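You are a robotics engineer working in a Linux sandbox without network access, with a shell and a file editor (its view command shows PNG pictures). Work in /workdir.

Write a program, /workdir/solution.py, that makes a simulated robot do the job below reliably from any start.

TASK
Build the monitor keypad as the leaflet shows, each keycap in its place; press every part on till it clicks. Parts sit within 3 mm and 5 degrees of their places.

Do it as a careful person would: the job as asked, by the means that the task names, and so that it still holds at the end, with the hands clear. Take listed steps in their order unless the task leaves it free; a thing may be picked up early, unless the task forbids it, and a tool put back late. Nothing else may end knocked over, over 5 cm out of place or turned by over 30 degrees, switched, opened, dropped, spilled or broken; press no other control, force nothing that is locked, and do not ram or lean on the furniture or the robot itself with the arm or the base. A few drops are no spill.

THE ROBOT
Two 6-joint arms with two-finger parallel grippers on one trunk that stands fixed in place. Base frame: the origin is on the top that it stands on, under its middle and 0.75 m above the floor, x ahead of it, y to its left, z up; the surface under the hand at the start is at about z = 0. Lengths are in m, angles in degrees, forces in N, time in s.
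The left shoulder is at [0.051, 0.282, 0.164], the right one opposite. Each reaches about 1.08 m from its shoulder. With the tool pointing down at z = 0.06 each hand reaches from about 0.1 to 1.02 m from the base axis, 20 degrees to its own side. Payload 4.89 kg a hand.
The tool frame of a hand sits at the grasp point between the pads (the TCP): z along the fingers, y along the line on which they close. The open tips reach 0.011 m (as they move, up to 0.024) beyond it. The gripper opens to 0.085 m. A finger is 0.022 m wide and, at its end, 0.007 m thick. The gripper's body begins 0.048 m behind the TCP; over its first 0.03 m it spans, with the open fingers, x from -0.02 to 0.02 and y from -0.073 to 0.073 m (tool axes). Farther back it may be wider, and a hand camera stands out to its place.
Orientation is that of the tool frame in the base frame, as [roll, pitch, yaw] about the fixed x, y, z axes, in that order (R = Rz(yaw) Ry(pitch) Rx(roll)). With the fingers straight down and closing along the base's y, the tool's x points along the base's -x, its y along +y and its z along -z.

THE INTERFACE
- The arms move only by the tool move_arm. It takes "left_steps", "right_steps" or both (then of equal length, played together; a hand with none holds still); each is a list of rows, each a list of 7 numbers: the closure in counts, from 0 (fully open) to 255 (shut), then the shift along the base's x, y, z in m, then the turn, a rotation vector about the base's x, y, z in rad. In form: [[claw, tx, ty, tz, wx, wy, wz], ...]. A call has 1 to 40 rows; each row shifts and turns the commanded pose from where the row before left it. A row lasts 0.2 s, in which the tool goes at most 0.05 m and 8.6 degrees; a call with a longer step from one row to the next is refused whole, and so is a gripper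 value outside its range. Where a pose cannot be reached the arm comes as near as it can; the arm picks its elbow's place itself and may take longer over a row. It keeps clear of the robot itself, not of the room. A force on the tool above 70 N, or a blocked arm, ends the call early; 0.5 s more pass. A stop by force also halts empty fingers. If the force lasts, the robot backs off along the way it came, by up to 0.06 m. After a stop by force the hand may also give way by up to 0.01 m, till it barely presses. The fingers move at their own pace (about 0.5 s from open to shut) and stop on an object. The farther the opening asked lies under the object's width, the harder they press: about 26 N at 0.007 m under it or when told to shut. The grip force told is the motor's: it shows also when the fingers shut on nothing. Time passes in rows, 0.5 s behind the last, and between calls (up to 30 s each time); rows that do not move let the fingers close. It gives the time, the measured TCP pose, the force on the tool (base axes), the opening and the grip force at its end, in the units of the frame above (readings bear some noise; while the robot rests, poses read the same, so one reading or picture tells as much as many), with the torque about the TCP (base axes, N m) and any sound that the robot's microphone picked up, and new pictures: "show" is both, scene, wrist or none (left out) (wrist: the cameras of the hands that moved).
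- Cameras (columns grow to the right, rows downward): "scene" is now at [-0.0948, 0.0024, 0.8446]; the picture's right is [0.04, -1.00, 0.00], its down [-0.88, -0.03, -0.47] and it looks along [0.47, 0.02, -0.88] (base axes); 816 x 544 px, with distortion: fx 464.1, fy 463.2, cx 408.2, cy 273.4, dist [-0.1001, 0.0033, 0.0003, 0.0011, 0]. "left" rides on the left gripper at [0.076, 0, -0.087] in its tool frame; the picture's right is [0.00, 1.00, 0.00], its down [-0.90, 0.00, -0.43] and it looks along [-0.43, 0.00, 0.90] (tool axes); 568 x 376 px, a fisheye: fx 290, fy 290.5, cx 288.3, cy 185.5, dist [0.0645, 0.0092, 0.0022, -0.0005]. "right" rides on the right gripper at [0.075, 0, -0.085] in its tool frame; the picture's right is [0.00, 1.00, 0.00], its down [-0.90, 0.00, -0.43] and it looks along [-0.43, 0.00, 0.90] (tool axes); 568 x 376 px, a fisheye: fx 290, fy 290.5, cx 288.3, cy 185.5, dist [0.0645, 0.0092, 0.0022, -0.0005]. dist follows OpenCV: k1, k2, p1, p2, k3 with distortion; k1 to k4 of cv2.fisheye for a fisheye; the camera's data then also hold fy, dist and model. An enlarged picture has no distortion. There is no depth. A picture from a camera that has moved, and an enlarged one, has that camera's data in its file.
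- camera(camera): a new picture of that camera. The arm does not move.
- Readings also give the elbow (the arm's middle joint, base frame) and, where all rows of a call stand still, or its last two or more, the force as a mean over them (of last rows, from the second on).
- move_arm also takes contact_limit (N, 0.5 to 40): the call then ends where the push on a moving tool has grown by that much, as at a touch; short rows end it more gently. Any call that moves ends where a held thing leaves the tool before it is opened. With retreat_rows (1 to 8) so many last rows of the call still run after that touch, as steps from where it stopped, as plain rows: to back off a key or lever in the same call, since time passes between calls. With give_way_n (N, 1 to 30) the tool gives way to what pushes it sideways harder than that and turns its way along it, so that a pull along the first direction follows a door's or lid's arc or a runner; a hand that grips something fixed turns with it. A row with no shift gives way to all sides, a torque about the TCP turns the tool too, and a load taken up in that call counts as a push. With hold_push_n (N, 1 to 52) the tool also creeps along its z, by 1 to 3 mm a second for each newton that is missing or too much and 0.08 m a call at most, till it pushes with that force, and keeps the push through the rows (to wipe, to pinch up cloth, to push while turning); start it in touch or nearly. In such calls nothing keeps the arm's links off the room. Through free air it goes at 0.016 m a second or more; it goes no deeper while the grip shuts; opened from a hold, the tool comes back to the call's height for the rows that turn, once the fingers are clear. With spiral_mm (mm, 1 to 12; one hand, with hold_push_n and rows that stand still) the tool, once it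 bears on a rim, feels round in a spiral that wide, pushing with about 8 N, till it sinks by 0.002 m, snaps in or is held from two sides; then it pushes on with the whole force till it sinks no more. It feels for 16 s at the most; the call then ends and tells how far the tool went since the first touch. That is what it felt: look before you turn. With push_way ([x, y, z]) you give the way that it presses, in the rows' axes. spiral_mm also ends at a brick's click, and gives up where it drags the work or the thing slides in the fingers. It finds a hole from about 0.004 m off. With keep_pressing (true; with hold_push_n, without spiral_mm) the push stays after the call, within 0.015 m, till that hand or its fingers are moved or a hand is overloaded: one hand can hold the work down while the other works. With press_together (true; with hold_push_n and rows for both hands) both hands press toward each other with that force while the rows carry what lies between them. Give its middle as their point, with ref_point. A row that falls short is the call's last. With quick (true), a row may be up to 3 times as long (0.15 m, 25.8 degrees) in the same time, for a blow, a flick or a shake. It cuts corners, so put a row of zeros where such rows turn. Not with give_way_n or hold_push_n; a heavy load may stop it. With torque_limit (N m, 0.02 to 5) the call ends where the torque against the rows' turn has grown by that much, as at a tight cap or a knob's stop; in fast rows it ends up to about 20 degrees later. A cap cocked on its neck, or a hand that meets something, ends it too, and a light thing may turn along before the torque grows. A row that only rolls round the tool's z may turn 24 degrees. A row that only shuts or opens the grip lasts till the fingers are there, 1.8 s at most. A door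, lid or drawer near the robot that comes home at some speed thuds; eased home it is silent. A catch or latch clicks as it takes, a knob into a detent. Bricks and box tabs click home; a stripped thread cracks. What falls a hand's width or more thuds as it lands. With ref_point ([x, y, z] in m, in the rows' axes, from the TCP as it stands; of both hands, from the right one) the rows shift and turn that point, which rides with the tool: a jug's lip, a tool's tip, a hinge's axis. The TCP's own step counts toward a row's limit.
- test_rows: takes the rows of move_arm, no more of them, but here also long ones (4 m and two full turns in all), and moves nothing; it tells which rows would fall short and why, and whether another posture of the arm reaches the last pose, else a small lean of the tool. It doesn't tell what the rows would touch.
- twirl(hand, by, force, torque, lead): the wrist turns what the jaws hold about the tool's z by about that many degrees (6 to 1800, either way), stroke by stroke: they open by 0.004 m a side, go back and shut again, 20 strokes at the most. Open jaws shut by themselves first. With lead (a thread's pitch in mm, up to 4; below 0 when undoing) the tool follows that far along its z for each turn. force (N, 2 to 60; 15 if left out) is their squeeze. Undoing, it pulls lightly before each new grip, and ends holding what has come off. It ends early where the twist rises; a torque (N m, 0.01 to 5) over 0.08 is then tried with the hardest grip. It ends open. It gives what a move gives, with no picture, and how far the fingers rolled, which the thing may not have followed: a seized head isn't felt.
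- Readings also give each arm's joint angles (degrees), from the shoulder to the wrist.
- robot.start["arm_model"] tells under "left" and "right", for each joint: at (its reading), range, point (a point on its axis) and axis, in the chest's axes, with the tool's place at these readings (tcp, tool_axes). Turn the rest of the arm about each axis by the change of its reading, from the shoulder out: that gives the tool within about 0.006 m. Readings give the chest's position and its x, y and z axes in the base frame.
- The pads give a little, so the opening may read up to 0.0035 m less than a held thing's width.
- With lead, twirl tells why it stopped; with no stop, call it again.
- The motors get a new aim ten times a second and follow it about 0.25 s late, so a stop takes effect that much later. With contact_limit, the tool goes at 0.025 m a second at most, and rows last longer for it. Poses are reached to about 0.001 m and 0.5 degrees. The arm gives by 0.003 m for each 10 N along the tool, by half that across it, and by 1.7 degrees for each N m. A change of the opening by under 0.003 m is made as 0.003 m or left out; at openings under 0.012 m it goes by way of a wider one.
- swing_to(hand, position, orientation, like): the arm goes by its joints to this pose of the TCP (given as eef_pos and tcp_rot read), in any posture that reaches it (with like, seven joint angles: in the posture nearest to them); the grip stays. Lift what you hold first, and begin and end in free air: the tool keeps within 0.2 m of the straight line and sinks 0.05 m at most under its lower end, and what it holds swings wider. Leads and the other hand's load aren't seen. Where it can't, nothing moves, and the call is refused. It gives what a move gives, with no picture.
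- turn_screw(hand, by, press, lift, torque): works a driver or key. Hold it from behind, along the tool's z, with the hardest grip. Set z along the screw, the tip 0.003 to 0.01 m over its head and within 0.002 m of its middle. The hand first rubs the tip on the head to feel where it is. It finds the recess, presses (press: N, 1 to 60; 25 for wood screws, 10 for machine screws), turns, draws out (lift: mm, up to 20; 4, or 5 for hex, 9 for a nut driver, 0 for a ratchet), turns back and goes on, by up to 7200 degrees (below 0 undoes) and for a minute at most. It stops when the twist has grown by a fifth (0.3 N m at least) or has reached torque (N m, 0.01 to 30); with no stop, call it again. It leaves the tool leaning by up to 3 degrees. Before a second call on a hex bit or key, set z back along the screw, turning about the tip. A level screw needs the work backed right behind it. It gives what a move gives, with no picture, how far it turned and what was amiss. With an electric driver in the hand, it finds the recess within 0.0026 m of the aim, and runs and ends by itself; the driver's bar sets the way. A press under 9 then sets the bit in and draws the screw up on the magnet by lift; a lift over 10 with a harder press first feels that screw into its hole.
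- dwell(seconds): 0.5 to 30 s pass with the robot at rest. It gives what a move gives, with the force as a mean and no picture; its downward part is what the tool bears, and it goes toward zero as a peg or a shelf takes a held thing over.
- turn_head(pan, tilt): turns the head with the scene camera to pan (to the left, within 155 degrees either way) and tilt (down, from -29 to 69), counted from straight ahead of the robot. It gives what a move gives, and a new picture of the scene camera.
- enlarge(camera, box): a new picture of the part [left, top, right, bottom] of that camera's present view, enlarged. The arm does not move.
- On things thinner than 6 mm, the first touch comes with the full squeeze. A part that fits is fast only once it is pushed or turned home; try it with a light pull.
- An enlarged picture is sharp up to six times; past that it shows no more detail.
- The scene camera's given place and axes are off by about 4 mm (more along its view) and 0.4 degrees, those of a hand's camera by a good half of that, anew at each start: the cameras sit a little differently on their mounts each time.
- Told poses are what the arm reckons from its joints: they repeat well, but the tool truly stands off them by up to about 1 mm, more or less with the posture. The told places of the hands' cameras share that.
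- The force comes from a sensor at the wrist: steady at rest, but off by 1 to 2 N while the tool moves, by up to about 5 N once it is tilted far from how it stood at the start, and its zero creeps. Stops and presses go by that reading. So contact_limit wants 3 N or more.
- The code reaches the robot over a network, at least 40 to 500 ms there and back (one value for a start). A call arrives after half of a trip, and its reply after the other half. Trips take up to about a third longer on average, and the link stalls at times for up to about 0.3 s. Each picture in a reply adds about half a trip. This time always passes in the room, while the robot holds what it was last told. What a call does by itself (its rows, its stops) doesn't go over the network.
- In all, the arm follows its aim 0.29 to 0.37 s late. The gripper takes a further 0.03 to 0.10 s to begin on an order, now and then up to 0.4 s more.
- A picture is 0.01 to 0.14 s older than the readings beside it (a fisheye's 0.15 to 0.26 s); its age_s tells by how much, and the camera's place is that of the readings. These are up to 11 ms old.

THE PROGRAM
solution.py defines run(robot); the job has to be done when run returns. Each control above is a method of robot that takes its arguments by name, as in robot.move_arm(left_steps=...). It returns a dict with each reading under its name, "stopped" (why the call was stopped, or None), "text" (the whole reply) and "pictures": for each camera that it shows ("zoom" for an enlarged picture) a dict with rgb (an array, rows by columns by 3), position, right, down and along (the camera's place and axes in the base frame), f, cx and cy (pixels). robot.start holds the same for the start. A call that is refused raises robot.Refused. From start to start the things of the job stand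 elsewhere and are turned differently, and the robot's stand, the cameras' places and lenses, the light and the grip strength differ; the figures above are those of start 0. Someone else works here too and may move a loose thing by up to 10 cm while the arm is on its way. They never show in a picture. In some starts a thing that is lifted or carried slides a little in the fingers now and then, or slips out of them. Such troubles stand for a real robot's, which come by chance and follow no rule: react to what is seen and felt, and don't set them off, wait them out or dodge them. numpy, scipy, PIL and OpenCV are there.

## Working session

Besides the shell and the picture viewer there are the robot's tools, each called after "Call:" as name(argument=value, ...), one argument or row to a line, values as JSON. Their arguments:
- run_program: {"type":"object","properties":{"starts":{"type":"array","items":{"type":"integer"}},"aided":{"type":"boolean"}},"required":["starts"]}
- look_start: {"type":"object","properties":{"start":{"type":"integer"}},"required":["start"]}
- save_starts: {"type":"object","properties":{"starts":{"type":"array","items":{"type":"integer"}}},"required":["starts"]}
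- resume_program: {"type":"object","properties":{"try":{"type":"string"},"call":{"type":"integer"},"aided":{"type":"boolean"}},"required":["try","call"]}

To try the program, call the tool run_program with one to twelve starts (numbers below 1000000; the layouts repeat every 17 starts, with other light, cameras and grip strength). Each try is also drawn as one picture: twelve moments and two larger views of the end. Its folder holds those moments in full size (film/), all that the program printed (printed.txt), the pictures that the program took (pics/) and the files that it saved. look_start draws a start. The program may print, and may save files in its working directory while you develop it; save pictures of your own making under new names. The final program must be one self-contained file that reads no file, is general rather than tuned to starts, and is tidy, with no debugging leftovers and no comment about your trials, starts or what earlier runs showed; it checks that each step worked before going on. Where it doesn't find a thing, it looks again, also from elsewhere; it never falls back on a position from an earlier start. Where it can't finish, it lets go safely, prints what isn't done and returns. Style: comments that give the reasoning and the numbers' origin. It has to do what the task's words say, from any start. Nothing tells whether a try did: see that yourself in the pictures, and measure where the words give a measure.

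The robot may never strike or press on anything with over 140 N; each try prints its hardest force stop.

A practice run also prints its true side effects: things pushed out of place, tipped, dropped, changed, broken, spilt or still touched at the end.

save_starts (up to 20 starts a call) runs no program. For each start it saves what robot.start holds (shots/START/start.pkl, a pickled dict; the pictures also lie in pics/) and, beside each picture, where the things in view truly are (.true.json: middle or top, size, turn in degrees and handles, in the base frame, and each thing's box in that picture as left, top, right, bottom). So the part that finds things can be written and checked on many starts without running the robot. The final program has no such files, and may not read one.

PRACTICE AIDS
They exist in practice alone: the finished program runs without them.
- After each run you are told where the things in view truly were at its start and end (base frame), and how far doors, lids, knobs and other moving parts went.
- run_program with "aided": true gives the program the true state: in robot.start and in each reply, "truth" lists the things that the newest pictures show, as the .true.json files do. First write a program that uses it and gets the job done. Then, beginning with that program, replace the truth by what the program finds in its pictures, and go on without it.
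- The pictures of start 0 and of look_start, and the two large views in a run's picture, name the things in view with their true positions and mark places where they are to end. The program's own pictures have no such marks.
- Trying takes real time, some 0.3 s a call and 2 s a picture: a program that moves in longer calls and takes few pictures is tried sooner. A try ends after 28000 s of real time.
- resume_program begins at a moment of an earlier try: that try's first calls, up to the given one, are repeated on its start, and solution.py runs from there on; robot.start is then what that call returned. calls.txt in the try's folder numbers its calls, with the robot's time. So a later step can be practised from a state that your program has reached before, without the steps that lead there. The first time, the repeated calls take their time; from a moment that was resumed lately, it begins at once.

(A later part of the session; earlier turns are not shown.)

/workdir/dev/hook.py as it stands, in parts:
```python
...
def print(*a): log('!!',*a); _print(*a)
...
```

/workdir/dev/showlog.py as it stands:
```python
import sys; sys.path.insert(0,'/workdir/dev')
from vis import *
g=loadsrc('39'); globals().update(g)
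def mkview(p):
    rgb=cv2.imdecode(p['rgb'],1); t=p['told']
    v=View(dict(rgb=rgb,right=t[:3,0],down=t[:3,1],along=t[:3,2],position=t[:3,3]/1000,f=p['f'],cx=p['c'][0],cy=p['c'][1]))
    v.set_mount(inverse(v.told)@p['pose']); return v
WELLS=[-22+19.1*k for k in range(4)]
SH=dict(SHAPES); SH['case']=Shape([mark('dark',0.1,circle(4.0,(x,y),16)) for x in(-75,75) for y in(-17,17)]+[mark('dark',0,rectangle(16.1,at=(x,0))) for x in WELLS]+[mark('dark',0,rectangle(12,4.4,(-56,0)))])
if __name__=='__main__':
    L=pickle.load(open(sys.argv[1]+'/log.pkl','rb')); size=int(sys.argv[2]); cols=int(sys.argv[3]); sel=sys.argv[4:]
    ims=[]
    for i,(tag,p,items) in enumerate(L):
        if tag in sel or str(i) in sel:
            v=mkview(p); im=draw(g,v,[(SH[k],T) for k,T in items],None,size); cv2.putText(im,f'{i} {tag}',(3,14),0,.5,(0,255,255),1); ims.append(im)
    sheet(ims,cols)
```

```bash
cd /workdir && cat src/60_job.py
```

```text
# ---------------------------------------------------------------- the job

LOOKING, CARRYING = 85.0, 60.0  # heights of the fingertips; the finished keypad is 43 mm high
UPRIGHT_IN_HAND = pointing_down(0)
SEEN = 0.06                     # the least merit of a part seen from close by; true ones have 0.12 to 0.45
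DEPTH_BIAS = 0.7                # parts of known height look this much higher, as their edges bloom
PATIENCE = 4000.0               # seconds after which steps get fewer attempts; the job takes about 900


class Setback(Exception):
    """Something that calls for another look and another attempt."""


class Job:
    def __init__(self, robot):
        self.robot, self.hands = robot, [Hand(robot, side) for side in ("left", "right")]
        self.room = None
        self.hand = None        # the hand that is out over the board; the other one is parked
        self.carried = None     # the part in it, with its pose in the hand's frame
        self.scene_error = np.zeros(3)
        self.stale = False      # whether something has moved since the last survey
        self.misses = []        # sightings that a closer look did not bear out
        self.blocked = []       # grips that have failed
        self.setbacks = 0       # failed attempts at the present step
        self.done = []

    # ------------------------------------------------------------ moving about

    def way(self, target, height):
        ends = [shifted(p, max(height - p[2, 3], 0) * Z) for p in (self.hand.pose, target)]
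        return [ends[0], *map(self.room.back_from_leaflet, ends), ends[1], target]

    def travel(self, target, height=LOOKING):
        if not self.hand.go(*self.way(target, height)):
            raise Setback("stopped on the way: " + self.hand.now["stopped"])
        if np.linalg.norm(self.hand.pose[:3, 3] - target[:3, 3]) > 4:
            raise Setback("the arm fell short")

    def use(self, hand):
        """Parks the hand that is out, unless it is this one."""
        if self.hand not in (None, hand):
            self.travel(self.hand.parking)
        self.hand = hand
        if hand is not None and hand.case is not None:
            self.room.case = hand.case

    # ------------------------------------------------------------ finding things

    def scene_views(self, pan=0):
        """Six enlarged pictures that together show the work top."""
        self.use(None)
        lens = self.robot.turn_head(pan=pan, tilt=62)["pictures"]["scene"]
        size, views = np.array(lens["rgb"].shape[1::-1]), []
        for point in itertools.product((480, 220), (290, 0, -290), (10,)):
            x, y, z = apply(inverse(camera_pose(lens)), point)
            flat = np.array([x, y]) / z
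            pixel = lens["f"] * flat * (1 + lens["dist"][0] * flat @ flat) + [lens["cx"], lens["cy"]]
            pixel = np.clip(pixel, size / 8, size * 7 / 8)
            window = [int(v) for v in (*(pixel - size / 8), *(pixel + size / 8))]
            picture = self.robot.enlarge(camera="scene", box=window)["pictures"]["zoom"]
            views.append(View(picture, told=shifted(camera_pose(picture), -self.scene_error)))
        board = board_colour(np.vstack([view.rgb for view in views]))
        for view in views:
            view.board = board
        return views

    def survey(self, views):
        self.room.heaps, self.room.loose = find_heaps(views), []
        self.room.note([part for view in views for part in self.room.sight(view)])
        self.stale = False

    def sweep(self, kind):
        """Looks over the top with the hands, also into the corners that the shoulders hide."""
        for hand in self.hands:
            self.use(hand)
            for x, y in ((330, 230), (330, 60)):
                above = pose(pointing_down(-90 * hand.sign), (x, y * hand.sign, 170))
                hand.claw = 0
                if hand.reaches(*self.way(above, LOOKING)):
                    self.travel(above)
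                    for dx, dy in itertools.product((-170, 0, 170), (-30, 90)):
                        self.room.note(self.room.sight(hand.look(above[:3, 3] + (dx, dy * hand.sign, -160), 230)))
            if self.best_sighting(kind)[0] > 0.15:
                return

    def best_sighting(self, kind):
        """The surest part of that kind, with its rank. One that lies on the case is in the way, and goes first."""
        def rank(part):
            doubts = sum(miss.kind == kind and miss.near(part.middle, 15) for miss in self.misses)
            urgency = 4 if self.room.beside(CASE, part.middle) < 22 else 1
            return part.merit * urgency * 0.3 ** (doubts + self.room.beside(BOARD, part.middle) / 100)

        return max([(0, None)] + [(rank(p), p) for p in self.room.loose if p.kind == kind], key=lambda t: t[0])

    def look_again(self):
        """A new survey. What has fallen onto the case shows badly from the head, so a hand looks there."""
        self.use(self.hand or self.hands[0])
        self.hand.claw = 0
        self.travel(self.hand.overlook)
        view = self.hand.look(self.room.case[:3, 3], 200)
        on_case = self.room.sight(view) + self.room.in_wells(view)
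        self.survey(self.scene_views())
        self.room.note(on_case)

    def seek(self, kind):
        if self.stale or self.best_sighting(kind)[0] < 0.04:
            self.look_again()
        if self.best_sighting(kind)[0] < 0.04:
            self.sweep(kind)
        part = self.best_sighting(kind)[1]
        if part is None:
            raise Setback("it is nowhere in sight")
        return part

    def set_up(self, pan):
        """Finds the case and the parts, and brings each hand, its camera and the case into one frame."""
        views = self.scene_views(pan)
        score, rough = find_case(views)
        if score < 0.55:
            raise Setback("the case is not in sight")
        self.room = Room(rough)
        for hand in self.hands[::-1]:
            self.use(hand)
            self.calibrate_hand()
        error = (rough[:3, 3] - self.room.case[:3, 3]) * (1, 1, 0)
        self.scene_error = self.scene_error + error
        for view in views:
            view.told = shifted(view.told, -error)
            view.set_mount(np.eye(4))
        self.survey(views)

    def calibrate_hand(self):
        hand, views = self.hand, []
        case, hand.mount, hand.claw = self.room.case, np.eye(4), SHUT * 2 // 3
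        across = heading(case[:3, 0]) + 90
        across = hand.easy_yaw(case[:3, 3]) + wrap(across - hand.easy_yaw(case[:3, 3]), 180)
        for yaw in (across, across + 90 * hand.sign, across - 90 * hand.sign):
            rot = pointing_down(yaw)
            self.travel(pose(rot, case[:3, 3] + 51 * Z - 20 * rot[:, 0]), CARRYING)
            views.append(hand.look(case[:3, 3], 230))
            if len(views) == 1:
                hand.overlook = shifted(hand.pose, 10 * Z)
                seen, _ = align_plate(views[0], case, 24)
                middle = views[0].on_level(views[0].project(seen[:3, 3]), case[2, 3])
                case = pose(turn(Z, heading(seen[:3, 0])), middle)
        hand.claw = SHUT
        self.travel(pose(rot, apply(case, (SLOT + 5, 0, 6))), CARRYING)
        case[2, 3] = hand.touch(case[2, 3] - 6)
        hand.go(shifted(hand.pose, 30 * Z))
        hand.mount, case, error = calibrate(views, case)
        if error > 0.35 or abs(case[2, 3] - PLATE) > 4:
            raise Setback("the case does not look as it should")
        hand.case = self.room.case = case
        hand.board = board_colour(views[0].rgb)

    # ------------------------------------------------------------ taking a part

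    def lookouts(self, part):
        """Takes out a hand that can reach the part, and gives one or two poses to see it from.
        Close to a shoulder only a hand that leans in from the far side gets down."""
        side = part.middle[1] + (100 * self.hand.sign if self.hand else 0)
        for hand, lean in itertools.product(self.hands if side > 0 else self.hands[::-1], (0, 30, 45)):
            self.use(hand)
            found = []
            # After a setback it looks from other sides than before.
            for yaw in np.roll((0, -70, 70, -35, 35, -105, 105), -self.setbacks):
                rot = pointing_down(hand.easy_yaw(part.middle) + yaw) @ turn(Y, lean)
                low = pose(rot, (*part.middle[:2], 10))
                above = shifted(low, (10 - LOOKING) / -rot[2, 2] * rot[:, 2])
                roomy = self.room.crowding([Grip(above, 86)])[0] < ROOMY
                if roomy and hand.reaches(*self.way(above, LOOKING), low):
                    found.append(above)
                if len(found) == 2:
                    break
            if found:
                return found
        self.misses.append(part)
        raise Setback("it lies out of reach")

    def look_at(self, part):
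        """Finds the part and its neighbours anew from close by."""
        views = []
        for above in self.lookouts(part):
            self.hand.claw = 0
            self.travel(above)
            views.append(self.hand.look(part.middle, 130))
        self.room.forget(part)
        around = best_of([other for view in views for other in self.room.sight(view)])
        self.room.note(around)
        alike = [p for p in around if p.kind == part.kind and p.merit > 0.1 and p.near(part.middle, 25)]
        near = (alike + [part])[0].middle
        level = self.room.case[2, 3] + ON_STEM if self.room.on_stem(part.kind, near) else self.room.levels(near)[0]
        found = recognise(views, part.kind, near, 12, level)
        if found.merit < 0.1 or self.room.is_mounted(found):
            # In a well, or against a neighbour, a part may even stand on a corner.
            found = recognise(views, part.kind, near, 7, level - 2, tries=14, step=15, rolls=22.5)
        rival = any(p.kind != found.kind and p.fit > found.fit + 0.15 and p.near(found.middle, 10) for p in around)
        if found.merit < SEEN or rival or self.room.is_mounted(found):
            self.misses.append(part)
            self.stale = True
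            raise Setback("it is not where it was seen")
        found.place = self.room.settled(found, views)
        self.room.note([found])
        return found, views

    def first_in_reach(self, grips, part, most, height=LOOKING):
        """The best of the grips that the arm reaches, if its crowding is below `most`."""
        hand, costs = self.hand, []
        for grip, crowding in zip(grips, self.room.crowding(grips, part) if grips else ()):
            twisted = abs(wrap(split(grip.place[:3, :3], 0)[0] - hand.easy_yaw(part.middle)))
            tried = sum(np.allclose(grip.place, other, atol=4) and angle(grip.place[:3, 1], other[:3, 1]) < 10
                        for other in self.blocked)
            if crowding + tried < most and twisted < 160:
                costs.append((grip.cost + 2 * crowding + tried + (twisted / 250) ** 2, grip))
        too_far = []
        for _, grip in sorted(costs, key=lambda c: c[0]):
            if not any(np.allclose(grip.place[:3, :3], other, atol=0.1) for other in too_far):
                if hand.reaches(*self.way(grip.place, height)):
                    return grip
                too_far.append(grip.place[:3, :3])
        return None

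    def take(self, part, grip, views):
        hand, shape = self.hand, part.shape
        hand.claw = hand.counts(grip.opening)
        self.travel(shifted(grip.place, 25 * Z))
        view = hand.look(part.middle, 60)
        place, edges = fit_around(views + [view], shape, part.place, [4, 4, 4, 6, 6, 6],
                                  reaches=(2.0, 1.4, 1.0, 0.6, 0.4))
        closer = Part(part.kind, place, Patch(view, shape, part.middle, 4, 2.0).agreement(place), edges)
        # Glare may spoil the colours from here; then the edges alone have to do.
        if closer.merit < 0.04 and edges < 0.5:
            self.blocked.append(grip.place)
            self.stale = True
            raise Setback("it has moved")
        closer.place = self.room.settled(closer, [view])
        spin = turn(Z, rotvec(closer.place[:3, :3] @ part.place[:3, :3].T)[2])
        target = pose(spin, closer.middle) @ shifted(grip.place, -part.middle)
        zero = hand.force[2]
        if not hand.go(shifted(target, 6 * Z), stride=3, contact_limit=4):
            self.blocked.append(grip.place)
            raise Setback("the fingers met something")
        hand.home_in(target, np.zeros(3), (4, 2, 0))
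        hand.ease_off(zero + 2)
        hand.set_opening(0)
        self.room.forget(part)
        held = inverse(hand.pose) @ closer.place
        if hand.width < 8 or grip.lean is None and abs(hand.width - GRIPS[part.kind][0]) > 1.8:
            hand.set_opening(grip.opening)
            self.stale = True
            raise Setback("the fingers did not get it")
        if self.room.on_case(part) and not hand.draw_back(hand.pose[2, 3] + 6, zero):
            hand.set_opening(grip.opening)
            self.blocked.append(grip.place)
            self.stale = True
            raise Setback("it is caught in the case")
        if grip.lean is None:
            # The pads have squared it and put it in their middle.
            held = pose(UPRIGHT_IN_HAND, held[:3, 3] * (1, 0, 1))
        self.carried = Part(part.kind, held)
        hand.go(shifted(hand.pose, 20 * Z), stride=15, settle=0)
        if hand.width < 8:
            raise Setback("it slipped out of the fingers")

    def set_down(self, lean=0):
        """Puts the carried part on an open place of the board."""
        hand, part = self.hand, self.carried
        opening, grips = 2 * np.ceil(hand.width / 2 + 4), []
        spot = self.room.free_spot(np.array([320, 130 * hand.sign, 0]))
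        for yaw in hand.easy_yaw(spot) + np.arange(-150, 151, 30):
            rot = pointing_down(yaw) @ turn(Y, lean)
            points = np.vstack([apply(part.place, part.shape.corners), hand_points(opening)]) @ rot.T
            at = np.r_[(spot - rot @ part.middle)[:2], spot[2] - points[:, 2].min()]
            grips.append(Grip(pose(rot, at), opening))
        grip = self.first_in_reach(grips, Part(part.kind, pose(at=spot)), 1.0, CARRYING)
        if grip is None:
            raise Setback("there is no place to set it down")
        self.travel(shifted(grip.place, 9 * Z), CARRYING)
        zero = hand.force[2]
        hand.feel_down(1.5, grip.place[2, 3] + 0.3)
        hand.ease_off(zero)
        self.release(opening)
        self.room.note([Part(part.kind, pose(at=spot))])

    def release(self, opening):
        self.hand.set_opening(opening)
        self.carried = None
        self.hand.go(shifted(self.hand.pose, 18 * Z), stride=10)

    def fetch(self, step):
        """Takes a part so that it can be mounted, first moving it into the open or upright if need be."""
        for _ in range(5):
            part, views = self.look_at(self.seek(step.kind))
            floor, on_case = self.room.levels(part.middle)[0], self.room.on_case(part)
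            grip = (self.first_in_reach(list(mounting_grips(part, step.offset)), part, ROOMY)
                    or self.first_in_reach(list(shifting_grips(part, floor, on_case)), part, 1.5))
            if grip is None:
                raise Setback("no grip on it is in reach")
            self.take(part, grip, views)
            if grip.lean is None:
                return
            self.set_down(grip.lean)
        raise Setback("it does not come to stand upright")

    # ------------------------------------------------------------ mounting it

    def look_in_hand(self):
        """Finds how the part sits between the pads: it may have rolled as they shut, or slid since."""
        hand, part, fits = self.hand, self.carried, []
        if hand.width < 8:
            raise Setback("it slipped out of the fingers")
        view = hand.look(apply(hand.pose, part.middle), 52)
        for slides, pitches in (((0, -1.5, 1.5), (0,)), ((-3, 0, 3, 5, 7), (-12, 0, 12))):
            for slide, pitch, roll in itertools.product(slides, pitches, (0, -8, 8)):
                guess = (hand.pose @ pose(at=part.middle) @ twist([0, 0, slide, roll, pitch, 0])
                         @ shifted(part.place, -part.middle))
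                prior = guess, [2, 2, 1.5, 5, 5, 5]
                fits.append(fit_edges([view], part.shape, guess, (1.6, 1.0, 0.6, 0.5), prior))
            place, edges = max(fits, key=lambda f: f[1])
            if edges > 0.55:
                break
        # A part that rolls between the pads climbs them, by about its width times the angle.
        rolled = angle(place[:3, 1], hand.pose[:3, 1]) - angle(part.place[:3, 1], Y)
        known = apply(hand.pose, part.middle) + np.radians(max(rolled, 0)) * hand.width * Z
        middle = apply(place, part.shape.middle)
        # The picture tells the line of sight well, but the depth only to 1.5 mm. The grip tells the place
        # to 0.5 mm along the pads and 0.7 mm in height, with long tails for a part that has slid.
        line = middle + np.arange(-8, 8, 0.1)[:, None] * unit(middle - view.eye)
        slid = (line - known) @ hand.pose[:3, [0, 2]]
        doubt = np.log1p((slid / (0.5, 0.7)) ** 2).sum(1) + ((line[:, 2] - middle[2] + DEPTH_BIAS) / 1.5) ** 2
        place = shifted(place, line[doubt.argmin()] - middle)
        place, _ = fit_edges([view], part.shape, place, (0.6, 0.5), (place, [2, 2, 0.02, 5, 5, 5]))
        part.place = inverse(hand.pose) @ place
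        roll, pitch, _ = rotvec(part.place[:3, :3] @ UPRIGHT_IN_HAND.T)
        if edges < 0.4 or abs(roll) > 13 or abs(pitch) > 15:
            raise Setback("it sits badly in the fingers")
        # A pitch of a few degrees is within the picture's error, and the part rights itself from it.
        askew = twist([0, 0, 0, roll, pitch - np.clip(pitch, -3, 3), 0])[:3, :3]
        return pose(askew @ UPRIGHT_IN_HAND, part.place[:3, 3])

    def look_at_case(self, end):
        """The case has a millimetre of play in its nest, so its screws are found anew each time."""
        hand = self.hand
        view = hand.look(apply(hand.case, (75 * end, 0, 0)), 70)
        case, edges = fit_edges([view], SCREWS, hand.case, (2.5, 1.6, 1.0, 0.6, 0.4, 0.4),
                                (hand.case, [3, 3, 0.2, 0.05, 0.05, 0.5]))
        if edges > 0.6:
            hand.case = self.room.case = case

    def press(self, step, home, zero):
        """Pushes the carried part toward the hand's height `home`, and eases off again. Tells whether
        it is in far enough to be let go. A keycap is only set on its stem."""
        hand, clicks = self.hand, self.hand.clicks
        # The parts click at 12 to 16 N.
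        gentle, firm, lowest, inside = (4, 8, 2.6, 2.8) if step.on else (17, 22, -2, 2.0)
        hand.feel_down(gentle, home - 2, zero)
        if hand.clicks == clicks and hand.pose[2, 3] > home + inside:
            hand.rock()
        if hand.clicks == clicks:
            hand.feel_down(firm, home + lowest, zero)
        deepest = hand.pose[2, 3]
        hand.ease_off(zero)
        return hand.clicks > clicks or deepest < home + inside

    def push_in(self, step):
        """Brings the carried part into its place, and lets go of it."""
        hand = self.hand
        ready = hand.case @ shifted(step.seat, (step.travel + 10) * Z) @ inverse(self.carried.place)
        self.travel(shifted(ready, 16 * Z), CARRYING)
        if not hand.go(ready, stride=4, contact_limit=4):
            self.stale = True
            raise Setback("its place is not free" if hand.width > 8 else "it slipped out of the fingers")
        # Where a rim stops it, the picture's error is the likely cause: mostly along the pads.
        for aside in ((0, 0), (0.7, 0), (-0.7, 0), (0, 0.6), (0, -0.6)):
            held = self.look_in_hand()
            self.look_at_case(step.end)
            home = hand.case @ step.seat @ pose(at=(*aside, 0)) @ inverse(held)
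            mouth = shifted(home, step.travel * Z)
            hand.go(shifted(mouth, 8 * Z))
            zero = hand.force[2]
            hand.home_in(mouth, held[:3, 3], (6, 4, 2))
            # The case is loose in its nest, and would come up with a part that is fast in it.
            if self.press(step, home[2, 3], zero) or not hand.draw_back(mouth[2, 3] + 9, zero):
                self.release(hand.width + 6)
                return
        raise Setback("it does not go in")

    def tap_home(self, step):
        """Clicks a part home with the shut fingertips. A switch gives way to about the same force
        as a keycap needs, and would sink under a slow push; a short stroke clicks the cap first."""
        hand = self.hand
        top = hand.case @ pose(step.seat[:3, :3] @ UPRIGHT_IN_HAND, (step.x + abs(step.offset), 0, step.top))
        hand.set_opening(0)
        hand.go(shifted(top, 7 * Z))
        clicks, proud = hand.clicks, hand.touch(top[2, 3] - 5) - top[2, 3]
        for stroke in (13, 14, 16) if step.on else (10, 11, 12, 13, 15):
            # A part that stands as high as its mouth is only perched there; a stroke would not get it in.
            if hand.clicks > clicks or not -4 < proud < step.travel - 0.3:
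                break
            hand.play([hand.row(-stroke * Z), hand.row((stroke + 2) * Z)], 2)
            proud = hand.touch(top[2, 3] - 5) - top[2, 3]
        hand.go(shifted(top, 12 * Z), stride=10)
        hand.set_opening(30)

    def inspect(self, step):
        """The part at its place as the picture shows it."""
        hand, shape = self.hand, SHAPES[step.kind]
        seat = hand.case @ step.seat
        view = hand.look(apply(seat, shape.middle), 60)
        neighbours = [(part.shape, part.place) for part in self.room.fixed_parts()]
        place, edges = fit_around([view], shape, seat, [0.7, 0.7, 3, 4, 4, 3], (0, -2, 2), hiding=neighbours)
        return Part(step.kind, place, Patch(view, shape, apply(seat, shape.middle), 6, 2.0).agreement(place), edges)

    def mount(self, step):
        self.fetch(step)
        clicks = self.hand.clicks
        self.push_in(step)
        if self.hand.clicks == clicks:
            self.tap_home(step)
        part = self.inspect(step)
        if self.hand.clicks == clicks or part.fit < PRESENT:
            self.stale = True
            raise Setback("it did not click into its place")
        self.room.mounted.append(step)
        off = np.linalg.norm((self.hand.case @ step.seat - part.place)[:3, 3])
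        # A part that has clicked is left alone, as it does not come out again.
        if off > 3 or part.tilt > 5:
            print(f"{step}: it has clicked, but sits {off:.1f} mm and {part.tilt:.0f} degrees off")
        else:
            self.done.append(step)

    def recover(self):
        """Ends a failed attempt with nothing in the hand."""
        hand = self.hand
        if self.carried and hand.width > 8:
            with contextlib.suppress(Setback, self.robot.Refused):
                self.set_down()
        if self.carried and hand.width > 8:
            hand.go(shifted(hand.pose, -80 * Z), stride=3, contact_limit=3)
            hand.set_opening(hand.width + 8)
        if self.carried:
            self.carried, self.stale = None, True
        if hand:
            hand.go(shifted(hand.pose, 25 * Z), stride=15, settle=0)

    def attempt(self, name, action, arguments):
        """Tries the action with one argument after the other till it works."""
        for self.setbacks, argument in enumerate(arguments):
            try:
                action(argument)
                return True
            except (Setback, self.robot.Refused, np.linalg.LinAlgError) as setback:
                print(f"{name}: {setback}")
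                self.recover()
        return False

    def build(self):
        for hand in self.hands:
            hand.go(shifted(hand.pose, (PARKED - hand.pose[2, 3]) * Z), hand.parking)
        if not self.attempt("case", self.set_up, (0, 8, -8)):
            return
        for step in STEPS:
            if step.on is None or step.on in self.room.mounted:
                late = max(hand.now["time_s"] for hand in self.hands) > PATIENCE
                self.attempt(step, self.mount, [step] * (2 if late else 10))


def run(robot):
    job = Job(robot)
    try:
        job.build()
    finally:
        job.attempt("parking", job.use, [None] * 2)
    left = [str(step) for step in STEPS if step not in job.done]
    print("Not done: " + ", ".join(left) if left else "The keypad is built.")
```

```bash
cd /workdir && sed -n 40,80p runs/041_start118/log.txt; cat runs/041_start118/printed.txt; cat dev/hook.py
```

```text
   took w 16.1 crowd 0.00 held [-0.1  0.   7.9] close fit 1.49 0.17 settle [ 0.6 -0.1 -0.9] tilt 0.7
   in hand d [-0.1  0.2 -0.6] rot [ 1.5 -0.9  0.6] edges 0.66 w 16.1
   push 6.3:3(-1,2) 5.8:3 4.9:4 4.6:6 4.4:6 4.1:8 3.7:10 2.7:11(1,-2) 2.4:13(2,1) 2.4:12(2,1) 1.8:15(2,-2) -0.7:12*(2,2)
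   inspect [-0.4 -0.9 -0.2] [-0.6 -0.  -0.6] fit 1.83 merit 0.44
== yellow keycap at key 1 picture 61
   right sees yellow [ 364.4 -225.3   11.6] tilt 0 fit 1.57 merit 0.24 off [-0.9  0.7]
   took w 17.9 crowd 0.00 held [1.9 0.  0.5] close fit 1.55 0.21 settle [ 0.3  0.2 -0.7] tilt 0.1
   in hand d [0.4 0.3 0.1] rot [-2.4  2.8 -0.9] edges 0.76 w 17.9
   push 1.5:4 1.3:6
   tap -> 1.5:2 1.4:3 1.5:3 4.1:0* -0.7:4
   inspect [-0.2  0.3 -0.4] [-1.8  0.5  0.3] fit 1.88 merit 0.43
== blue keycap at key 2 picture 67
   right sees blue [ 440.4 -133.9   11.6] tilt 0 fit 1.28 merit 0.13 off [-1.5  1.2]
   took w 18.4 crowd 0.00 held [1.5 0.  1.2] close fit 1.47 0.23 settle [ 0.  0. -0.] tilt 0.1
   in hand d [ 0.2  0.1 -1.5] rot [-4.7  1.3  0.4] edges 0.67 w 17.9
   push 3.6:4 2.3:4 2.3:4 2.2:7(-1,-2) 2.3:2
   tap -> 2.5:3 4.9:-0* -0.6:3
   inspect [-0.8  0.4  0.4] [-0.1  0.5 -0. ] fit 1.45 merit 0.41
== green keycap at key 3 picture 73
   right sees green [ 395.2 -283.3   11.6] tilt 0 fit 1.41 merit 0.22 off [0.1 0. ]
   STOP stopped in row 1 (right hand): the force on the tool passed its limit at 70 N (the readings are from after the stop); the commanded pose is now the measured one [ 392.8 -284.2    8. ] [-0.5  0.5  0.9] w 17.9
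   took w 17.9 crowd 0.00 held [-2.3  0.   1.2] close fit 1.52 0.25 settle [ 0.2 -0.1 -0.2] tilt 1.0
   in hand d [ 0.3  0.1 -0.3] rot [ 0.3  3.3 -0.5] edges 0.73 w 17.9
   push 1.6:3 1.4:6 1.6:2(-3,0)
   tap -> 1.9:3 1.8:4 3.1:0* -0.9:3 -0.9:4
   inspect [-0.3 -0.3 -0.4] [ 1.5  1.1 -0.1] fit 1.67 merit 0.43
== red keycap at key 4 picture 79
   right sees red [ 370.3 -152.2   11.6] tilt 0 fit 1.43 merit 0.28 off [-1.5  0.3]
   took w 17.9 crowd 0.00 held [-1.7 -0.   1. ] close fit 1.41 0.20 settle [ 0.   0.1 -0.1] tilt 0.3
   in hand d [-0.5  0.  -1. ] rot [ 2.   2.8 -0.7] edges 0.65 w 17.9
   push 1.7:2(0,-2) 1.3:3 1.2:4 0.9:6 1.1:2
   tap -> 1.8:2 1.7:4 2.8:0* -1.0:2
   inspect [-0.5 -0.1 -0.5] [ 1.9  1.2 -0. ] fit 1.71 merit 0.42
== knob picture 85
   right sees knob [ 314.6 -278.2   14.5] tilt 0 fit 1.23 merit 0.25 off [0.4 0.2]
   took w 19.6 crowd 0.00 held [0.5 0.  2.1] close fit 1.42 0.23 settle [ 0.5 -0.1 -0.7] tilt 0.9
   in hand d [-0.3 -0.  -0.3] rot [-0.3 -0.8 -0.9] edges 0.60 w 19.6
   push 1.3:3 1.2:6 1.2:9 1.1:12(1,2) 1.1:12(1,2) 1.1:14(1,3) 0.9:16(2,1) -0.0:17*(2,3) -0.0:4(-0,-2)
   inspect [-0.1 -0.1  1.2] [ 0.8  0.2 -0.1] fit 1.51 merit 0.30
!! The keypad is built.
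switch at key 2: it has moved
switch at key 4: it is not where it was seen
The keypad is built.
cpu 109 s


# ---- development only
import pickle, time as _time, traceback
np.set_printoptions(precision=1, suppress=True, linewidth=200)
LOG=[]; OUT=[]; _print=print
def log(*a): OUT.append(' '.join(str(x) for x in a))
def print(*a): log('!!',*a); _print(*a)
def keep(tag,v,items=()):
    LOG.append((tag,dict(rgb=cv2.imencode('.jpg',v.rgb.astype(np.uint8),[cv2.IMWRITE_JPEG_QUALITY,96,cv2.IMWRITE_JPEG_SAMPLING_FACTOR,cv2.IMWRITE_JPEG_SAMPLING_FACTOR_444])[1],told=v.told,pose=v.pose,f=v.f,c=v.centre,board=getattr(v,'board',None)),items))
def hook(cls,name,after=None,before=None):
    f=getattr(cls,name)
    def g(self,*a,**k):
        if before: before(self,*a,**k)
        r=f(self,*a,**k)
        if after: after(self,r,*a,**k)
        return r
    setattr(cls,name,g)
S={'calls':0,'trace':None}
def _look(h,v,*a): S['view']=v; keep('look',v,[])
hook(Hand,'look',_look)
def _play(h,r,*a,**k):
    S['calls']+=1
    if h.now['stopped']: log('   STOP',h.now['stopped'],h.pose[:3,3],h.force,'w %.1f'%h.width)
    if h.now.get('heard') and h.now['heard']!='snap': log('   HEARD',h.now['heard'])
    if S['trace'] is not None: S['trace'].append((h.pose[2,3],h.force[2],h.now.get('heard'),h.force@h.pose[:3,:3]))
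hook(Hand,'play',_play)
def tag(t,items): LOG[-1]=(t,LOG[-1][1],items)
def pd(p): return '%s %s tilt %.0f fit %.2f merit %.2f'%(p.kind,p.middle,angle(p.place[:3,2],Z),p.fit,p.merit)
def _sv(j,r,views):
    for v in views: keep('tile',v,[])
    log('survey t=%.0f'%j.hands[0].now['time_s'],' '.join('%s(%.0f,%.0f)%.2f'%(p.kind[:2],*p.middle[:2],p.merit) for p in j.room.loose),'heaps',len(j.room.heaps))
hook(Job,'survey',_sv)
_cal=calibrate
def calibrate(v,c):
    r=_cal(v,c); log('calib',r[0][:3,3],rotvec(r[0][:3,:3]),r[1][:3,3],'%.1f err %.2f'%(heading(r[1][:3,0]),r[2])); return r
hook(Job,'mount',before=lambda j,s: log('==',s,'picture',len(LOG)))
def _la(j,r,p): tag('wide',[(r[0].kind,r[0].place)]); log('  ',j.hand.side,'sees',pd(r[0]),'off',r[0].middle[:2]-p.middle[:2])
hook(Job,'look_at',_la)
_settled=Room.settled
def settled(room,part,view):
    r=_settled(room,part,view); S['settle']=(part.fit,part.merit,apply(r,part.shape.middle)-part.middle,angle(part.place[:3,2],Z)); tag('close',[(part.kind,r)]); return r
Room.settled=settled
def _tk0(j,p,g,v):
    if g.lean is not None: log('   shifting grip: yaw %.0f lean %.0f -> %.0f cost %.2f crowd %.2f open %d'%(split(g.place[:3,:3],0)[0],np.degrees(np.arcsin(g.place[2,0])),g.lean,g.cost,j.room.crowding([g],p)[0],g.opening))
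    S['crowd']=j.room.crowding([g],p)[0]
hook(Job,'take',lambda j,r,p,g,v: log('   took w %.1f crowd %.2f held'%(j.hand.width,S['crowd']),j.carried.place[:3,3],'close fit %.2f %.2f settle %s tilt %.1f'%S['settle']),_tk0)
hook(Job,'set_down',lambda j,r,*a: log('   set down at',j.hand.pose[:3,3]))
_fe=fit_edges
def fit_edges(*a,**k):
    r=_fe(*a,**k); S['best']=max(S.get('best',0),r[1]); return r
_lih=Job.look_in_hand
def look_in_hand(j):
    S['best']=0; before=j.carried.place[:3,3].copy()
    try: return _lih(j)
    finally:
        p=j.carried
        if j.hand.width>8: tag('hand',[(p.kind,j.hand.pose@p.place)])
        log('   in hand d',p.place[:3,3]-before,'rot',rotvec(p.place[:3,:3]@UPRIGHT_IN_HAND.T),'edges %.2f w %.1f'%(S['best'],j.hand.width))
Job.look_in_hand=look_in_hand
def tr(ref): 
    t=S['trace']; S['trace']=None; l0=t[1][3] if len(t)>1 else 0; return ' '.join('%.1f:%.0f%s'%(z-ref,f,'*' if h else '')+('(%.0f,%.0f)'%tuple((l-l0)[:2]) if np.abs((l-l0)[:2]).max()>1.5 else '') for z,f,h,l in t if f>1.5 or h)
hook(Hand,'rock',lambda h,r: S['trace'].append((h.pose[2,3],99,None,S['trace'][1][3])),lambda h: S['trace'].append((h.pose[2,3],88,None,S['trace'][1][3])))
hook(Job,'look_again',lambda j,r: log('   after the look at the case:',' '.join('%s(%.0f,%.0f,%.0f)%.2f'%(p.kind[:2],*p.middle,p.merit) for p in j.room.loose if j.room.beside(CASE,p.middle)<30)))
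def _pi0(j,s): S['trace']=[]
def _pi1(j,r,s): log('   push',tr(j.hand.case[2,3]+s.seat[2,3]+S['heldz']))
hook(Job,'look_at_case',lambda j,r,e: S.update(heldz=j.carried.place[2,3]))
_pin=Job.push_in
def _push_in(j,s):
    _pi0(j,s)
    try: return _pin(j,s)
    finally:
        if 'heldz' in S: _pi1(j,None,s)
        S['trace']=None
Job.push_in=_push_in
hook(Job,'tap_home',lambda j,r,s: log('   tap ->',tr(j.hand.case[2,3]+s.top)),_pi0)
def _in(j,p,s):
    tag('after',[(p.kind,p.place)]); d=inverse(j.hand.case@s.seat)@p.place; log('   inspect',d[:3,3],rotvec(d[:3,:3]),'fit %.2f merit %.2f'%(p.fit,p.merit))
hook(Job,'inspect',_in)
_run=run
def run(robot):
    t0=_time.process_time()
    try: _run(robot)
    finally:
        _print('cpu %.0f s'%(_time.process_time()-t0))
        pickle.dump(LOG,open('log.pkl','wb')); open('log.txt','w').write('\n'.join(OUT)+'\n')
```

```bash
cd /workdir && grep -n -i "stop\|limit" runs/041_start118/calls.txt | head -20; head -5 runs/041_start118/calls.txt; wc -l runs/041_start118/calls.txt; cat src/25_kit.py; cat src/50_room.py
```

```text
1 2.4 s move_arm
2 5.3 s move_arm
3 6.7 s turn_head
4 7.1 s enlarge
5 7.6 s enlarge
554 runs/041_start118/calls.txt

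# ---------------------------------------------------------------- the kit, measured with the hand cameras


def mark(colour, z, outline, underside=False):
    return Solid(colour, (z, outline), underside=underside)


def keycap(colour, *symbol):
    shell = Solid(colour, (0, rectangle(18)), (3.7, rectangle(18)), (9.6, rectangle(14.2)))
    socket = mark("dim " + colour, -0.02, rectangle(5.9), underside=True)
    return Shape([shell, socket] + [mark(ink, 9.7, outline) for ink, outline in symbol], symmetry=4)


SHAPES = {
    "switch": Shape([Solid("white", (0, rectangle(13)), (0.5, rectangle(14)), (5.5, rectangle(14))),
                     Solid("black", (5.5, rectangle(15.6)), (9.6, rectangle(15.6)), (12.1, rectangle(12.4))),
                     mark("orange", 12.2, rectangle(7)),
                     box("orange", (4, 1.25, 3.7), (0, 0, 12.3)),
                     box("orange", (1.25, 4, 3.7), (0, 0, 12.3))], symmetry=4),
    "display": Shape([box("gold", (9.7, 2.3, 5.5)), box("navy", (35.6, 15.6, 8.6), (0, 0, 5.7)),
                      mark("black", 14.6, rectangle(30, 11))], symmetry=2),
    "knob": Shape([Solid("black", (0, circle(20.1)), (11, circle(20.1)), (15.3, circle(19.4))),
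                   mark("silver", 15.7, circle(16.2))], symmetry=24),
    "yellow": keycap("yellow", ("black", circle(3.5, sides=12)),
                     *[("dim yellow", rectangle(1.7, 0.8, (3.7, 0)) @ turn(Z, a)[:2, :2])
                       for a in range(0, 360, 45)]),
    "blue": keycap("blue", ("white", rectangle(8.2)), ("blue", rectangle(5.8))),
    "green": keycap("green", *[("white", rectangle(3, at=(x, y))) for x in (-2, 2) for y in (-2, 2)]),
    "red": keycap("red", ("white", circle(8.2, sides=16)), ("red", circle(5.8, sides=16))),
}
CAPS = ("yellow", "blue", "green", "red")


# The case's frame lies in the middle of its top plate, with x toward the knob's shaft.
PLATE = 25.0                # the plate's height over the table
BOARD_TOP = -18.0
ON_STEM = 9.0               # the height of a keycap that lies loose on a mounted switch
WELLS = [-22 + 19.1 * k for k in range(4)]
SLOT, SHAFT = -56.0, 63.0
SCREWS = Shape([mark("dark", 0.1, circle(4, (x, y), 16)) for x in (-75, 75) for y in (-17, 17)])
HOLES = [rectangle(16.1, at=(x, 0)) for x in WELLS] + [rectangle(12, 4.4, (SLOT, 0))]
TABLE = box("grey", (4000, 4000, 30), (0, 0, -PLATE - 30))
BOARD = box("board", (640, 320, 7), (0, 0, -PLATE))
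CASE = box("grey", (160, 44, 18), (0, 0, BOARD_TOP))
NEST = [box("grey", (128, 69.5, 12.5), (0, 0, BOARD_TOP)), box("grey", (185.5, 31, 12.5), (0, 0, BOARD_TOP))]
HOLDERS = [box("pink", (28, 28, 8), (x, y, BOARD_TOP)) for x in (-175, -235) for y in (0, 60)]
HOLDERS.append(box("pink", (24, 16, 8), (-205, -80, BOARD_TOP)))
# The leaflet stands just behind the board and leans back.
LEAFLET = Solid("paper", (-PLATE, rectangle(430, 150, (0, 245))), (245, rectangle(430, 15, (0, 312))))
# Cartons stand in a row beside the leaflet, and the bench has walls at its ends and behind them.
SURROUNDINGS = [box("card", (1200, 200, 60), (0, 350, -PLATE)), box("wall", (1200, 400, 900), (0, 570, -PLATE))]
SURROUNDINGS += [box("wall", (400, 1200, 900), (x, 0, -PLATE)) for x in (-790, 790)]

# For each part: its width between the pads, the height of the middle of the faces that the pads
# take, and the height of the fingertips, which must end above the plate when the part is home.
GRIPS = {"switch": (15.6, 7.5, 6.5), "display": (15.6, 10.0, 7.8), "knob": (20.0, 6.0, 3.0),
         **{cap: (18.0, 1.85, 0.5) for cap in CAPS}}


class Step:
    """One part to mount. Its foot meets the case or the switch at height `mouth` and is home at
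    `home`. The hand's camera hangs over the nearer end of the case, to see the screws there, and
    the pads, which are wider than a key, stand off toward the keys that are still to come."""

    def __init__(self, kind, x, mouth, home, on=None):
        self.kind, self.x, self.travel, self.on = kind, x, mouth - home, on
        self.end = -1 if x < 0 else 1
        self.seat = pose(turn(Z, 90 + 90 * self.end), (x, 0, home))
        self.offset = 2 * self.end if x in WELLS else 0
        self.top = home + SHAPES[kind].corners[:, 2].max()

    def __str__(self):
        name = self.kind + " keycap" * (self.kind in CAPS)
        return name + (f" at key {WELLS.index(self.x) + 1}" if self.x in WELLS else "")


# The leaflet's order, with the keys counted from the display.
SWITCH_STEPS = [Step("switch", x, 0, -5.5) for x in WELLS]
STEPS = (SWITCH_STEPS + [Step("display", SLOT, 0, -5.5)]
         + [Step(cap, s.x, 10.5, 6.7, on=s) for cap, s in zip(CAPS, SWITCH_STEPS)]
         + [Step("knob", SHAFT, 12, 1.9)])


# ---------------------------------------------------------------- keeping clear, and choosing grips

# A hand may lean about its closing line from 25 degrees with the camera low to 45 with it high.
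LEANS = (-25, -12, 0, 15, 30, 45)
ROOMY = 0.6     # the crowding at a quarter of the wanted gap
PRESENT = 0.45  # an empty place on the case fits a part by 0.2 or less, a taken one by 0.6 or more


@functools.lru_cache
def hand_points(opening):
    """Points on the fingers, their links, the body, the camera and the wrist, in the frame of the fingertips."""
    points = []
    for height in (0, 3, 6, 9, 13, 17, 24, 32, 42, 60, 80):
        half = np.interp(height, (6, 20, 42), (11, 13, 20))
        back = np.interp(height, (3, 6, 42), (7.5, 14, 48))
        points += [(x, side * (opening / 2 + y), -height) for side in (-1, 1)
                   for x in np.linspace(-half, half, 7) for y in np.linspace(0, back, 3)]
    points += [(x, y, -height) for height in (100, 150) for x in (-40, 0, 40) for y in (-60, 0, 60)]
    points += [(x, y, -height) for height in (100, 145) for x in (60, 100) for y in (-25, 25)]
    points += [(x, y, -height) for height in (210, 270, 330) for x, y in circle(125, sides=8)]
    return np.array(points)


class Room:
    """Where the fixed things stand, and where the parts were last seen."""

    def __init__(self, case):
        self.case, self.heaps, self.loose, self.mounted = case, [], [], []

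    def levels(self, point, reach=0.0):
        """The heights of the surfaces under a point or within reach of it, the highest first."""
        x, y, _ = apply(inverse(self.case), point)
        tops = [s.levels[1] for s in [TABLE, BOARD, CASE] + NEST + HOLDERS
                if s.distance(np.array([x, y, np.mean(s.levels)])) < reach]
        return self.case[2, 3] + np.array(sorted(tops, reverse=True))

    def fixed_parts(self):
        return [Part(step.kind, self.case @ step.seat) for step in self.mounted]

    def settled(self, part, views):
        """The part's pose, given that it rests on something, and mostly upright. That is surer
        than the depth and tilt that a picture gives."""
        shape, rot = part.shape, part.place[:3, :3]
        upright = part.tilt < 7
        if upright:
            rot = swing(rot[:, 2], Z) @ rot
        below = ((shape.corners - shape.middle) @ rot[2]).min()
        heights = self.levels(part.middle, 12) - below
        height = heights[np.abs(heights - part.middle[2]).argmin()]
        sunk = not upright and any(part.near(apply(self.case, (x, 0, 0)), 10) for x in WELLS)
        if sunk or abs(height - part.middle[2]) > 4:
            height = part.middle[2]
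        middle = np.mean([view.on_level(view.project(part.middle), height) for view in views], axis=0)
        place = pose(rot, middle - rot @ shape.middle)
        if upright:
            place, _ = fit_edges(views, shape, place, prior=(place, [5, 5, 0.05, 0.02, 0.02, 5]))
        return place

    def obstacles(self, but=None):
        """Rows of: body, pose, the gap wanted, and its weight. Board and table are sunk by most
        of that gap, as the tips go down nearly to them; the cloth gives way."""
        found = [(s, self.case, 4, 1) for s in [CASE, box("steel", (9, 9, 12), (SHAFT, 0, 0))] + NEST + HOLDERS]
        found += [(floor, shifted(self.case, -3.5 * Z), 4, 1) for floor in (BOARD, TABLE)]
        found += [(s, self.case, 16, 1) for s in [LEAFLET] + SURROUNDINGS]
        found += [(heap, pose(), 20, 0.15) for heap in self.heaps]
        return found + [(p.shape, p.place, 4, 1) for p in self.loose + self.fixed_parts() if p is not but]

    def crowding(self, grips, but=None):
        """For each grip, 0 where all wanted gaps are kept and 1 or more at a touch.
        Nothing overhangs, so the way straight down to a free pose is free as well."""
        points = np.array([apply(grip.place, hand_points(grip.opening)) for grip in grips])
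        total = np.zeros(len(grips))
        for body, place, gap, weight in self.obstacles(but):
            local = apply(inverse(place), points)
            close = ((local > body.corners.min(0) - gap) & (local < body.corners.max(0) + gap)).all(-1)
            distance = np.full(close.shape, float(gap))
            distance[close] = np.minimum(body.distance(local[close]), gap)
            total += weight * (1 - distance.min(1) / gap) ** 2
        return total

    def free_spot(self, wish):
        """An open place on the board, near the wished one."""
        spots = apply(self.case, [(x, y, BOARD_TOP + 5) for x in range(-280, 281, 10) for y in range(-120, 81, 10)])
        gaps = np.min([body.distance(apply(inverse(place), spots))
                       for body, place, *_ in self.obstacles() if body not in (BOARD, TABLE)], axis=0)
        return spots[np.argmax(np.minimum(gaps, 45) - 0.08 * np.linalg.norm(spots - wish, axis=1))] - 5 * Z

    def beside(self, solid, point):
        """How far the point lies outside the solid, seen from above."""
        x, y, _ = apply(inverse(self.case), point)
        return max(solid.distance(np.array([x, y, np.mean(solid.levels)])), 0)

    def on_case(self, part):
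        return self.beside(CASE, part.middle) == 0

    def on_stem(self, kind, point):
        return kind in CAPS and any(f.kind == "switch" and f.near(point, 9) for f in self.fixed_parts())

    def back_from_leaflet(self, place):
        """The pose, drawn back to where the camera can swing round without meeting the leaflet."""
        beyond = apply(inverse(self.case), place[:3, 3])[1] - 100
        return shifted(place, -max(beyond, 0) * self.case[:3, 1])

    def is_mounted(self, part):
        """Whether this is a sighting of a mounted part. Only a keycap is told surely enough to be
        believed on top of one."""
        return any(f.near(part.middle, 12) and (f.kind == part.kind or part.kind not in CAPS or part.merit < 0.15)
                   for f in self.fixed_parts())

    def sight(self, view):
        """The parts that a view shows, but for the leaflet's drawings and those that are mounted."""
        back, found = inverse(self.case), []
        for kind, point in colour_spots(view, PLATE + BOARD_TOP + 7):
            if point[0] < 80 or LEAFLET.hides(apply(back, [point]), apply(back, view.eye))[0]:
                continue
            pixel, level = view.project(point), self.case[2, 3] + ON_STEM
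            if not self.on_stem(kind, view.on_level(pixel, level + 7)):
                level = self.levels(point)[0]
            found.append(recognise([view], kind, view.on_level(pixel, level + 7), 8, level, 2, 1.2, 20))
        return [part for part in best_of(found) if not self.is_mounted(part)]

    def in_wells(self, view):
        """Switches that have fallen into a well, where their colour merges with their neighbours'."""
        found = [recognise([view], "switch", apply(self.case, (step.x, 0, 6)), 6, self.case[2, 3] - 2.5, 4, 1.6, 15)
                 for step in SWITCH_STEPS if step not in self.mounted]
        return [Part("switch", part.place) for part in found if part.fit > PRESENT and not self.is_mounted(part)]

    def forget(self, part):
        self.loose = [other for other in self.loose if other is not part]

    def note(self, parts):
        """Takes in fresh sightings in place of the older ones of the same things."""
        self.loose = best_of(parts) + [old for old in self.loose if not any(
            new.near(old.middle, 20 if new.kind == old.kind else 10) for new in parts)]


class Grip:
    """A pose of the fingertips, the opening to come down with, and the lean to set down with."""

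    def __init__(self, place, opening, cost=0.0, lean=None):
        self.place, self.opening, self.cost, self.lean = place, opening, cost, lean


def mounting_grips(part, offset):
    """Square grips from above on a part that stands upright, `offset` along the pads from its middle."""
    if part.tilt > 1:
        return
    width, _, tips = GRIPS[part.kind]
    count = min(part.shape.symmetry, 12)
    for k in range(count):
        rot = part.place[:3, :3] @ pointing_down(360 * k / count)
        yield Grip(pose(rot, part.place[:3, 3] + tips * Z + offset * rot[:, 0]), max(width + 4, 22))


def shifting_grips(part, floor, on_case):
    """Grips for moving a part that is hemmed in or has fallen over. Changing the lean between
    taking and setting down turns it toward upright; from 25 degrees it drops onto its foot.
    A turn that leaves it low is preferred, since from on end it would fall back. On the case,
    where a part may be stuck in a well, a sure hold counts for more than the turn."""
    up, corners = part.place[:3, 2], apply(part.place, part.shape.corners)
    centre = apply(part.place, GRIPS[part.kind][1] * Z)
    faces = [np.cross(up, Z) + 1e-6 * X] if part.kind == "knob" else [part.place[:3, 0], part.place[:3, 1]]
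    faces += [up] if on_case else []
    yaws = [heading(f) + quarter for f in faces for quarter in (-90, 90)]
    yaws += list(range(0, 360, 15)) if part.tilt < 30 or on_case else []
    for yaw, lean, offset in itertools.product(yaws, LEANS, (0, -4, 4, -7, 7, -10, 10)):
        rot = pointing_down(yaw) @ turn(Y, lean)
        line = rot[:, 1]
        askew = min(min(angle(f, line), angle(f, -line)) for f in faces)
        askew *= part.kind != "knob" or part.tilt > 30
        tilt = np.degrees(np.arctan2(np.cross(up, Z) @ line, up[2])) * (abs(up @ line) < 0.8)
        wanted = tilt if part.kind == "display" else tilt - np.clip(tilt, -10, 10)
        last_lean = np.clip(lean + wanted, LEANS[0], LEANS[-1]) if abs(tilt) > 3 else lean
        spin = turn(line, last_lean - lean)
        # The tips go as far past the middle of the gripped faces as the floor allows, both times.
        depth = 4.0
        for now, below in ((rot, max(corners[:, 2].min(), floor) - centre[2]),
                           (spin @ rot, ((corners - centre) @ spin[2]).min())):
            room = -below - 0.6 + offset * now[2, 0] - 11 * abs(now[2, 0])
            depth = min(depth, room / -now[2, 2])
        if depth < -0.7:
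            continue
        span = (corners - centre) @ line
        left_over = max(angle(spin @ up, Z) - (0 if part.kind == "display" else 15), 0)
        cost = (left_over / (160 if on_case else 40) + askew / 30 + (abs(lean) + abs(last_lean)) / 200
                + abs(offset) / 30 - depth / 20 + np.ptp(corners @ spin[2]) / 30)
        at = centre + offset * rot[:, 0] + depth * rot[:, 2] + line * (span.min() + span.max()) / 2
        yield Grip(pose(rot, at), 2 * np.ceil(np.ptp(span) / 2 + 2.5), cost, last_lean)
```

```bash
cd /workdir && grep -n -B8 -A14 "did not click" runs/041_start151/log.txt | cut -c1-260
```

```text
41-   took w 18.0 crowd 0.00 held [-4.5  0.   2.4] close fit 1.48 0.16 settle [ 0.1 -0.  -0.2] tilt 0.3
42-   set down at [ 294.7 -156.7   28.1]
43-   right sees yellow [ 297.4 -154.9   11.9] tilt 0 fit 1.45 merit 0.16 off [-0.5 -0.5]
44-   took w 18.4 crowd 0.00 held [ 2.3 -0.   0.6] close fit 1.49 0.18 settle [ 0.2  0.1 -0.4] tilt 0.9
45-   in hand d [0.1 0.1 3. ] rot [-2.9  2.  -1.8] edges 0.52 w 18.0
46-   push -1.9:4 -2.2:6
47-   tap -> 4.2:3 4.2:2
48-   inspect [0.1 0.9 2.9] [ 0.5 -0.2  0.6] fit 0.53 merit 0.02
49:!! yellow keycap at key 1: it did not click into its place
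50-== yellow keycap at key 1 picture 54
51-survey t=424 bl(348,128)0.38 gr(418,-274)0.40 ye(278,25)0.18 re(370,-141)0.31 kn(240,-258)0.29 heaps 4
52-   after the look at the case: ye(278,25,44)0.18
53-   left sees yellow [279.2  24.3  36. ] tilt 40 fit 1.48 merit 0.16 off [ 1.  -0.3]
54-   shifting grip: yaw -90 lean -12 -> 18 cost 0.63 crowd 0.01 open 24
55-   took w 18.0 crowd 0.01 held [-1.3  0.2  1.3] close fit 1.31 0.18 settle [0. 0. 0.] tilt 41.9
56-   set down at [357.9  53.5  28.3]
57-   left sees yellow [359.   52.7  11.5] tilt 0 fit 1.50 merit 0.19 off [ 0.3 -1.4]
58-   took w 18.0 crowd 0.00 held [2.1 0.  0.9] close fit 1.50 0.17 settle [ 0.2 -0.1 -0.2] tilt 1.4
59-   STOP stopped in row 8 (left hand): the held thing left the tool; the commanded pose is now the measured one [303.7  24.8  61.7] [ 0.2  0.2 -0.4] w 0.0
60-   push 
61-!! yellow keycap at key 1: stopped on the way: stopped in row 8 (left hand): the held thing left the tool; the commanded pose is now the measured one
62-== yellow keycap at key 1 picture 67
63-survey t=651 bl(348,128)0.37 gr(418,-274)0.40 re(370,-141)0.31 ye(324,32)0.32 kn(240,-258)0.29 heaps 4
```

```bash
cd /workdir && awk '/enlarge/{n++} n>=74 && n<=77 {print n, $0}' runs/041_start118/calls.txt; grep -l "passed its limit" runs/*/log.txt; grep -h -B2 -A1 "passed its limit" runs/*/log.txt | cut -c1-250
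```

```text
74 403 755.4 s enlarge
74 404 759.5 s move_arm
75 405 759.8 s enlarge
75 406 762.6 s test_rows
75 407 766.9 s move_arm
76 408 767.2 s enlarge
76 409 770.3 s move_arm
76 410 771.8 s move_arm
76 411 773.3 s move_arm
76 412 774.8 s move_arm
76 413 775.9 s move_arm
76 414 777.3 s move_arm
76 415 782.0 s move_arm
76 416 784.1 s move_arm
77 417 784.4 s enlarge
runs/025_start16/log.txt
runs/041_start118/log.txt
== green keycap at key 3 picture 135
   right sees green [ 395.2 -283.1   11.7] tilt 0 fit 1.33 merit 0.19 off [-5.8  1.5]
   STOP stopped in row 1 (right hand): the force on the tool passed its limit at 70 N (the readings are from after the stop); the commanded pose is now the measured one [ 393.  -283.3   10.2] [0.5 0.  0.3] w 20.3
!! green keycap at key 3: the fingers did not get it
--
== green keycap at key 3 picture 73
   right sees green [ 395.2 -283.3   11.6] tilt 0 fit 1.41 merit 0.22 off [0.1 0. ]
   STOP stopped in row 1 (right hand): the force on the tool passed its limit at 70 N (the readings are from after the stop); the commanded pose is now the measured one [ 392.8 -284.2    8. ] [-0.5  0.5  0.9] w 17.9
   took w 17.9 crowd 0.00 held [-2.3  0.   1.2] close fit 1.52 0.25 settle [ 0.2 -0.1 -0.2] tilt 1.0
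```

```bash
cd /workdir && cp solution.py /tmp/solution_hook.py && cat > solution.py <<'EOF'
import numpy as np
from PIL import Image
def run(robot):
    def show(tag, r):
        print(tag, r['text'].replace('\n', ' | ')[:900])
    show('start', robot.start)
    r = robot.camera(camera='scene')
    r = robot.camera(camera='right')
    r = robot.enlarge(camera='right', box=[184,150,384,300])
    r = robot.move_arm(right_steps=[[255,0,0,0,0,0,0]], show='both')
    show('shut', r)
    r = robot.enlarge(camera='right', box=[184,150,384,300])
EOF
python3 dev/showlog.py 041_start118 500 3 73 74 75 2>&1 | tail -3
```

```text
    L=pickle.load(open(sys.argv[1]+'/log.pkl','rb')); size=int(sys.argv[2]); cols=int(sys.argv[3]); sel=sys.argv[4:]
                  ~~~~^^^^^^^^^^^^^^^^^^^^^^^^^^^^^
FileNotFoundError: [Errno 2] No such file or directory: '041_start118/log.pkl'
```

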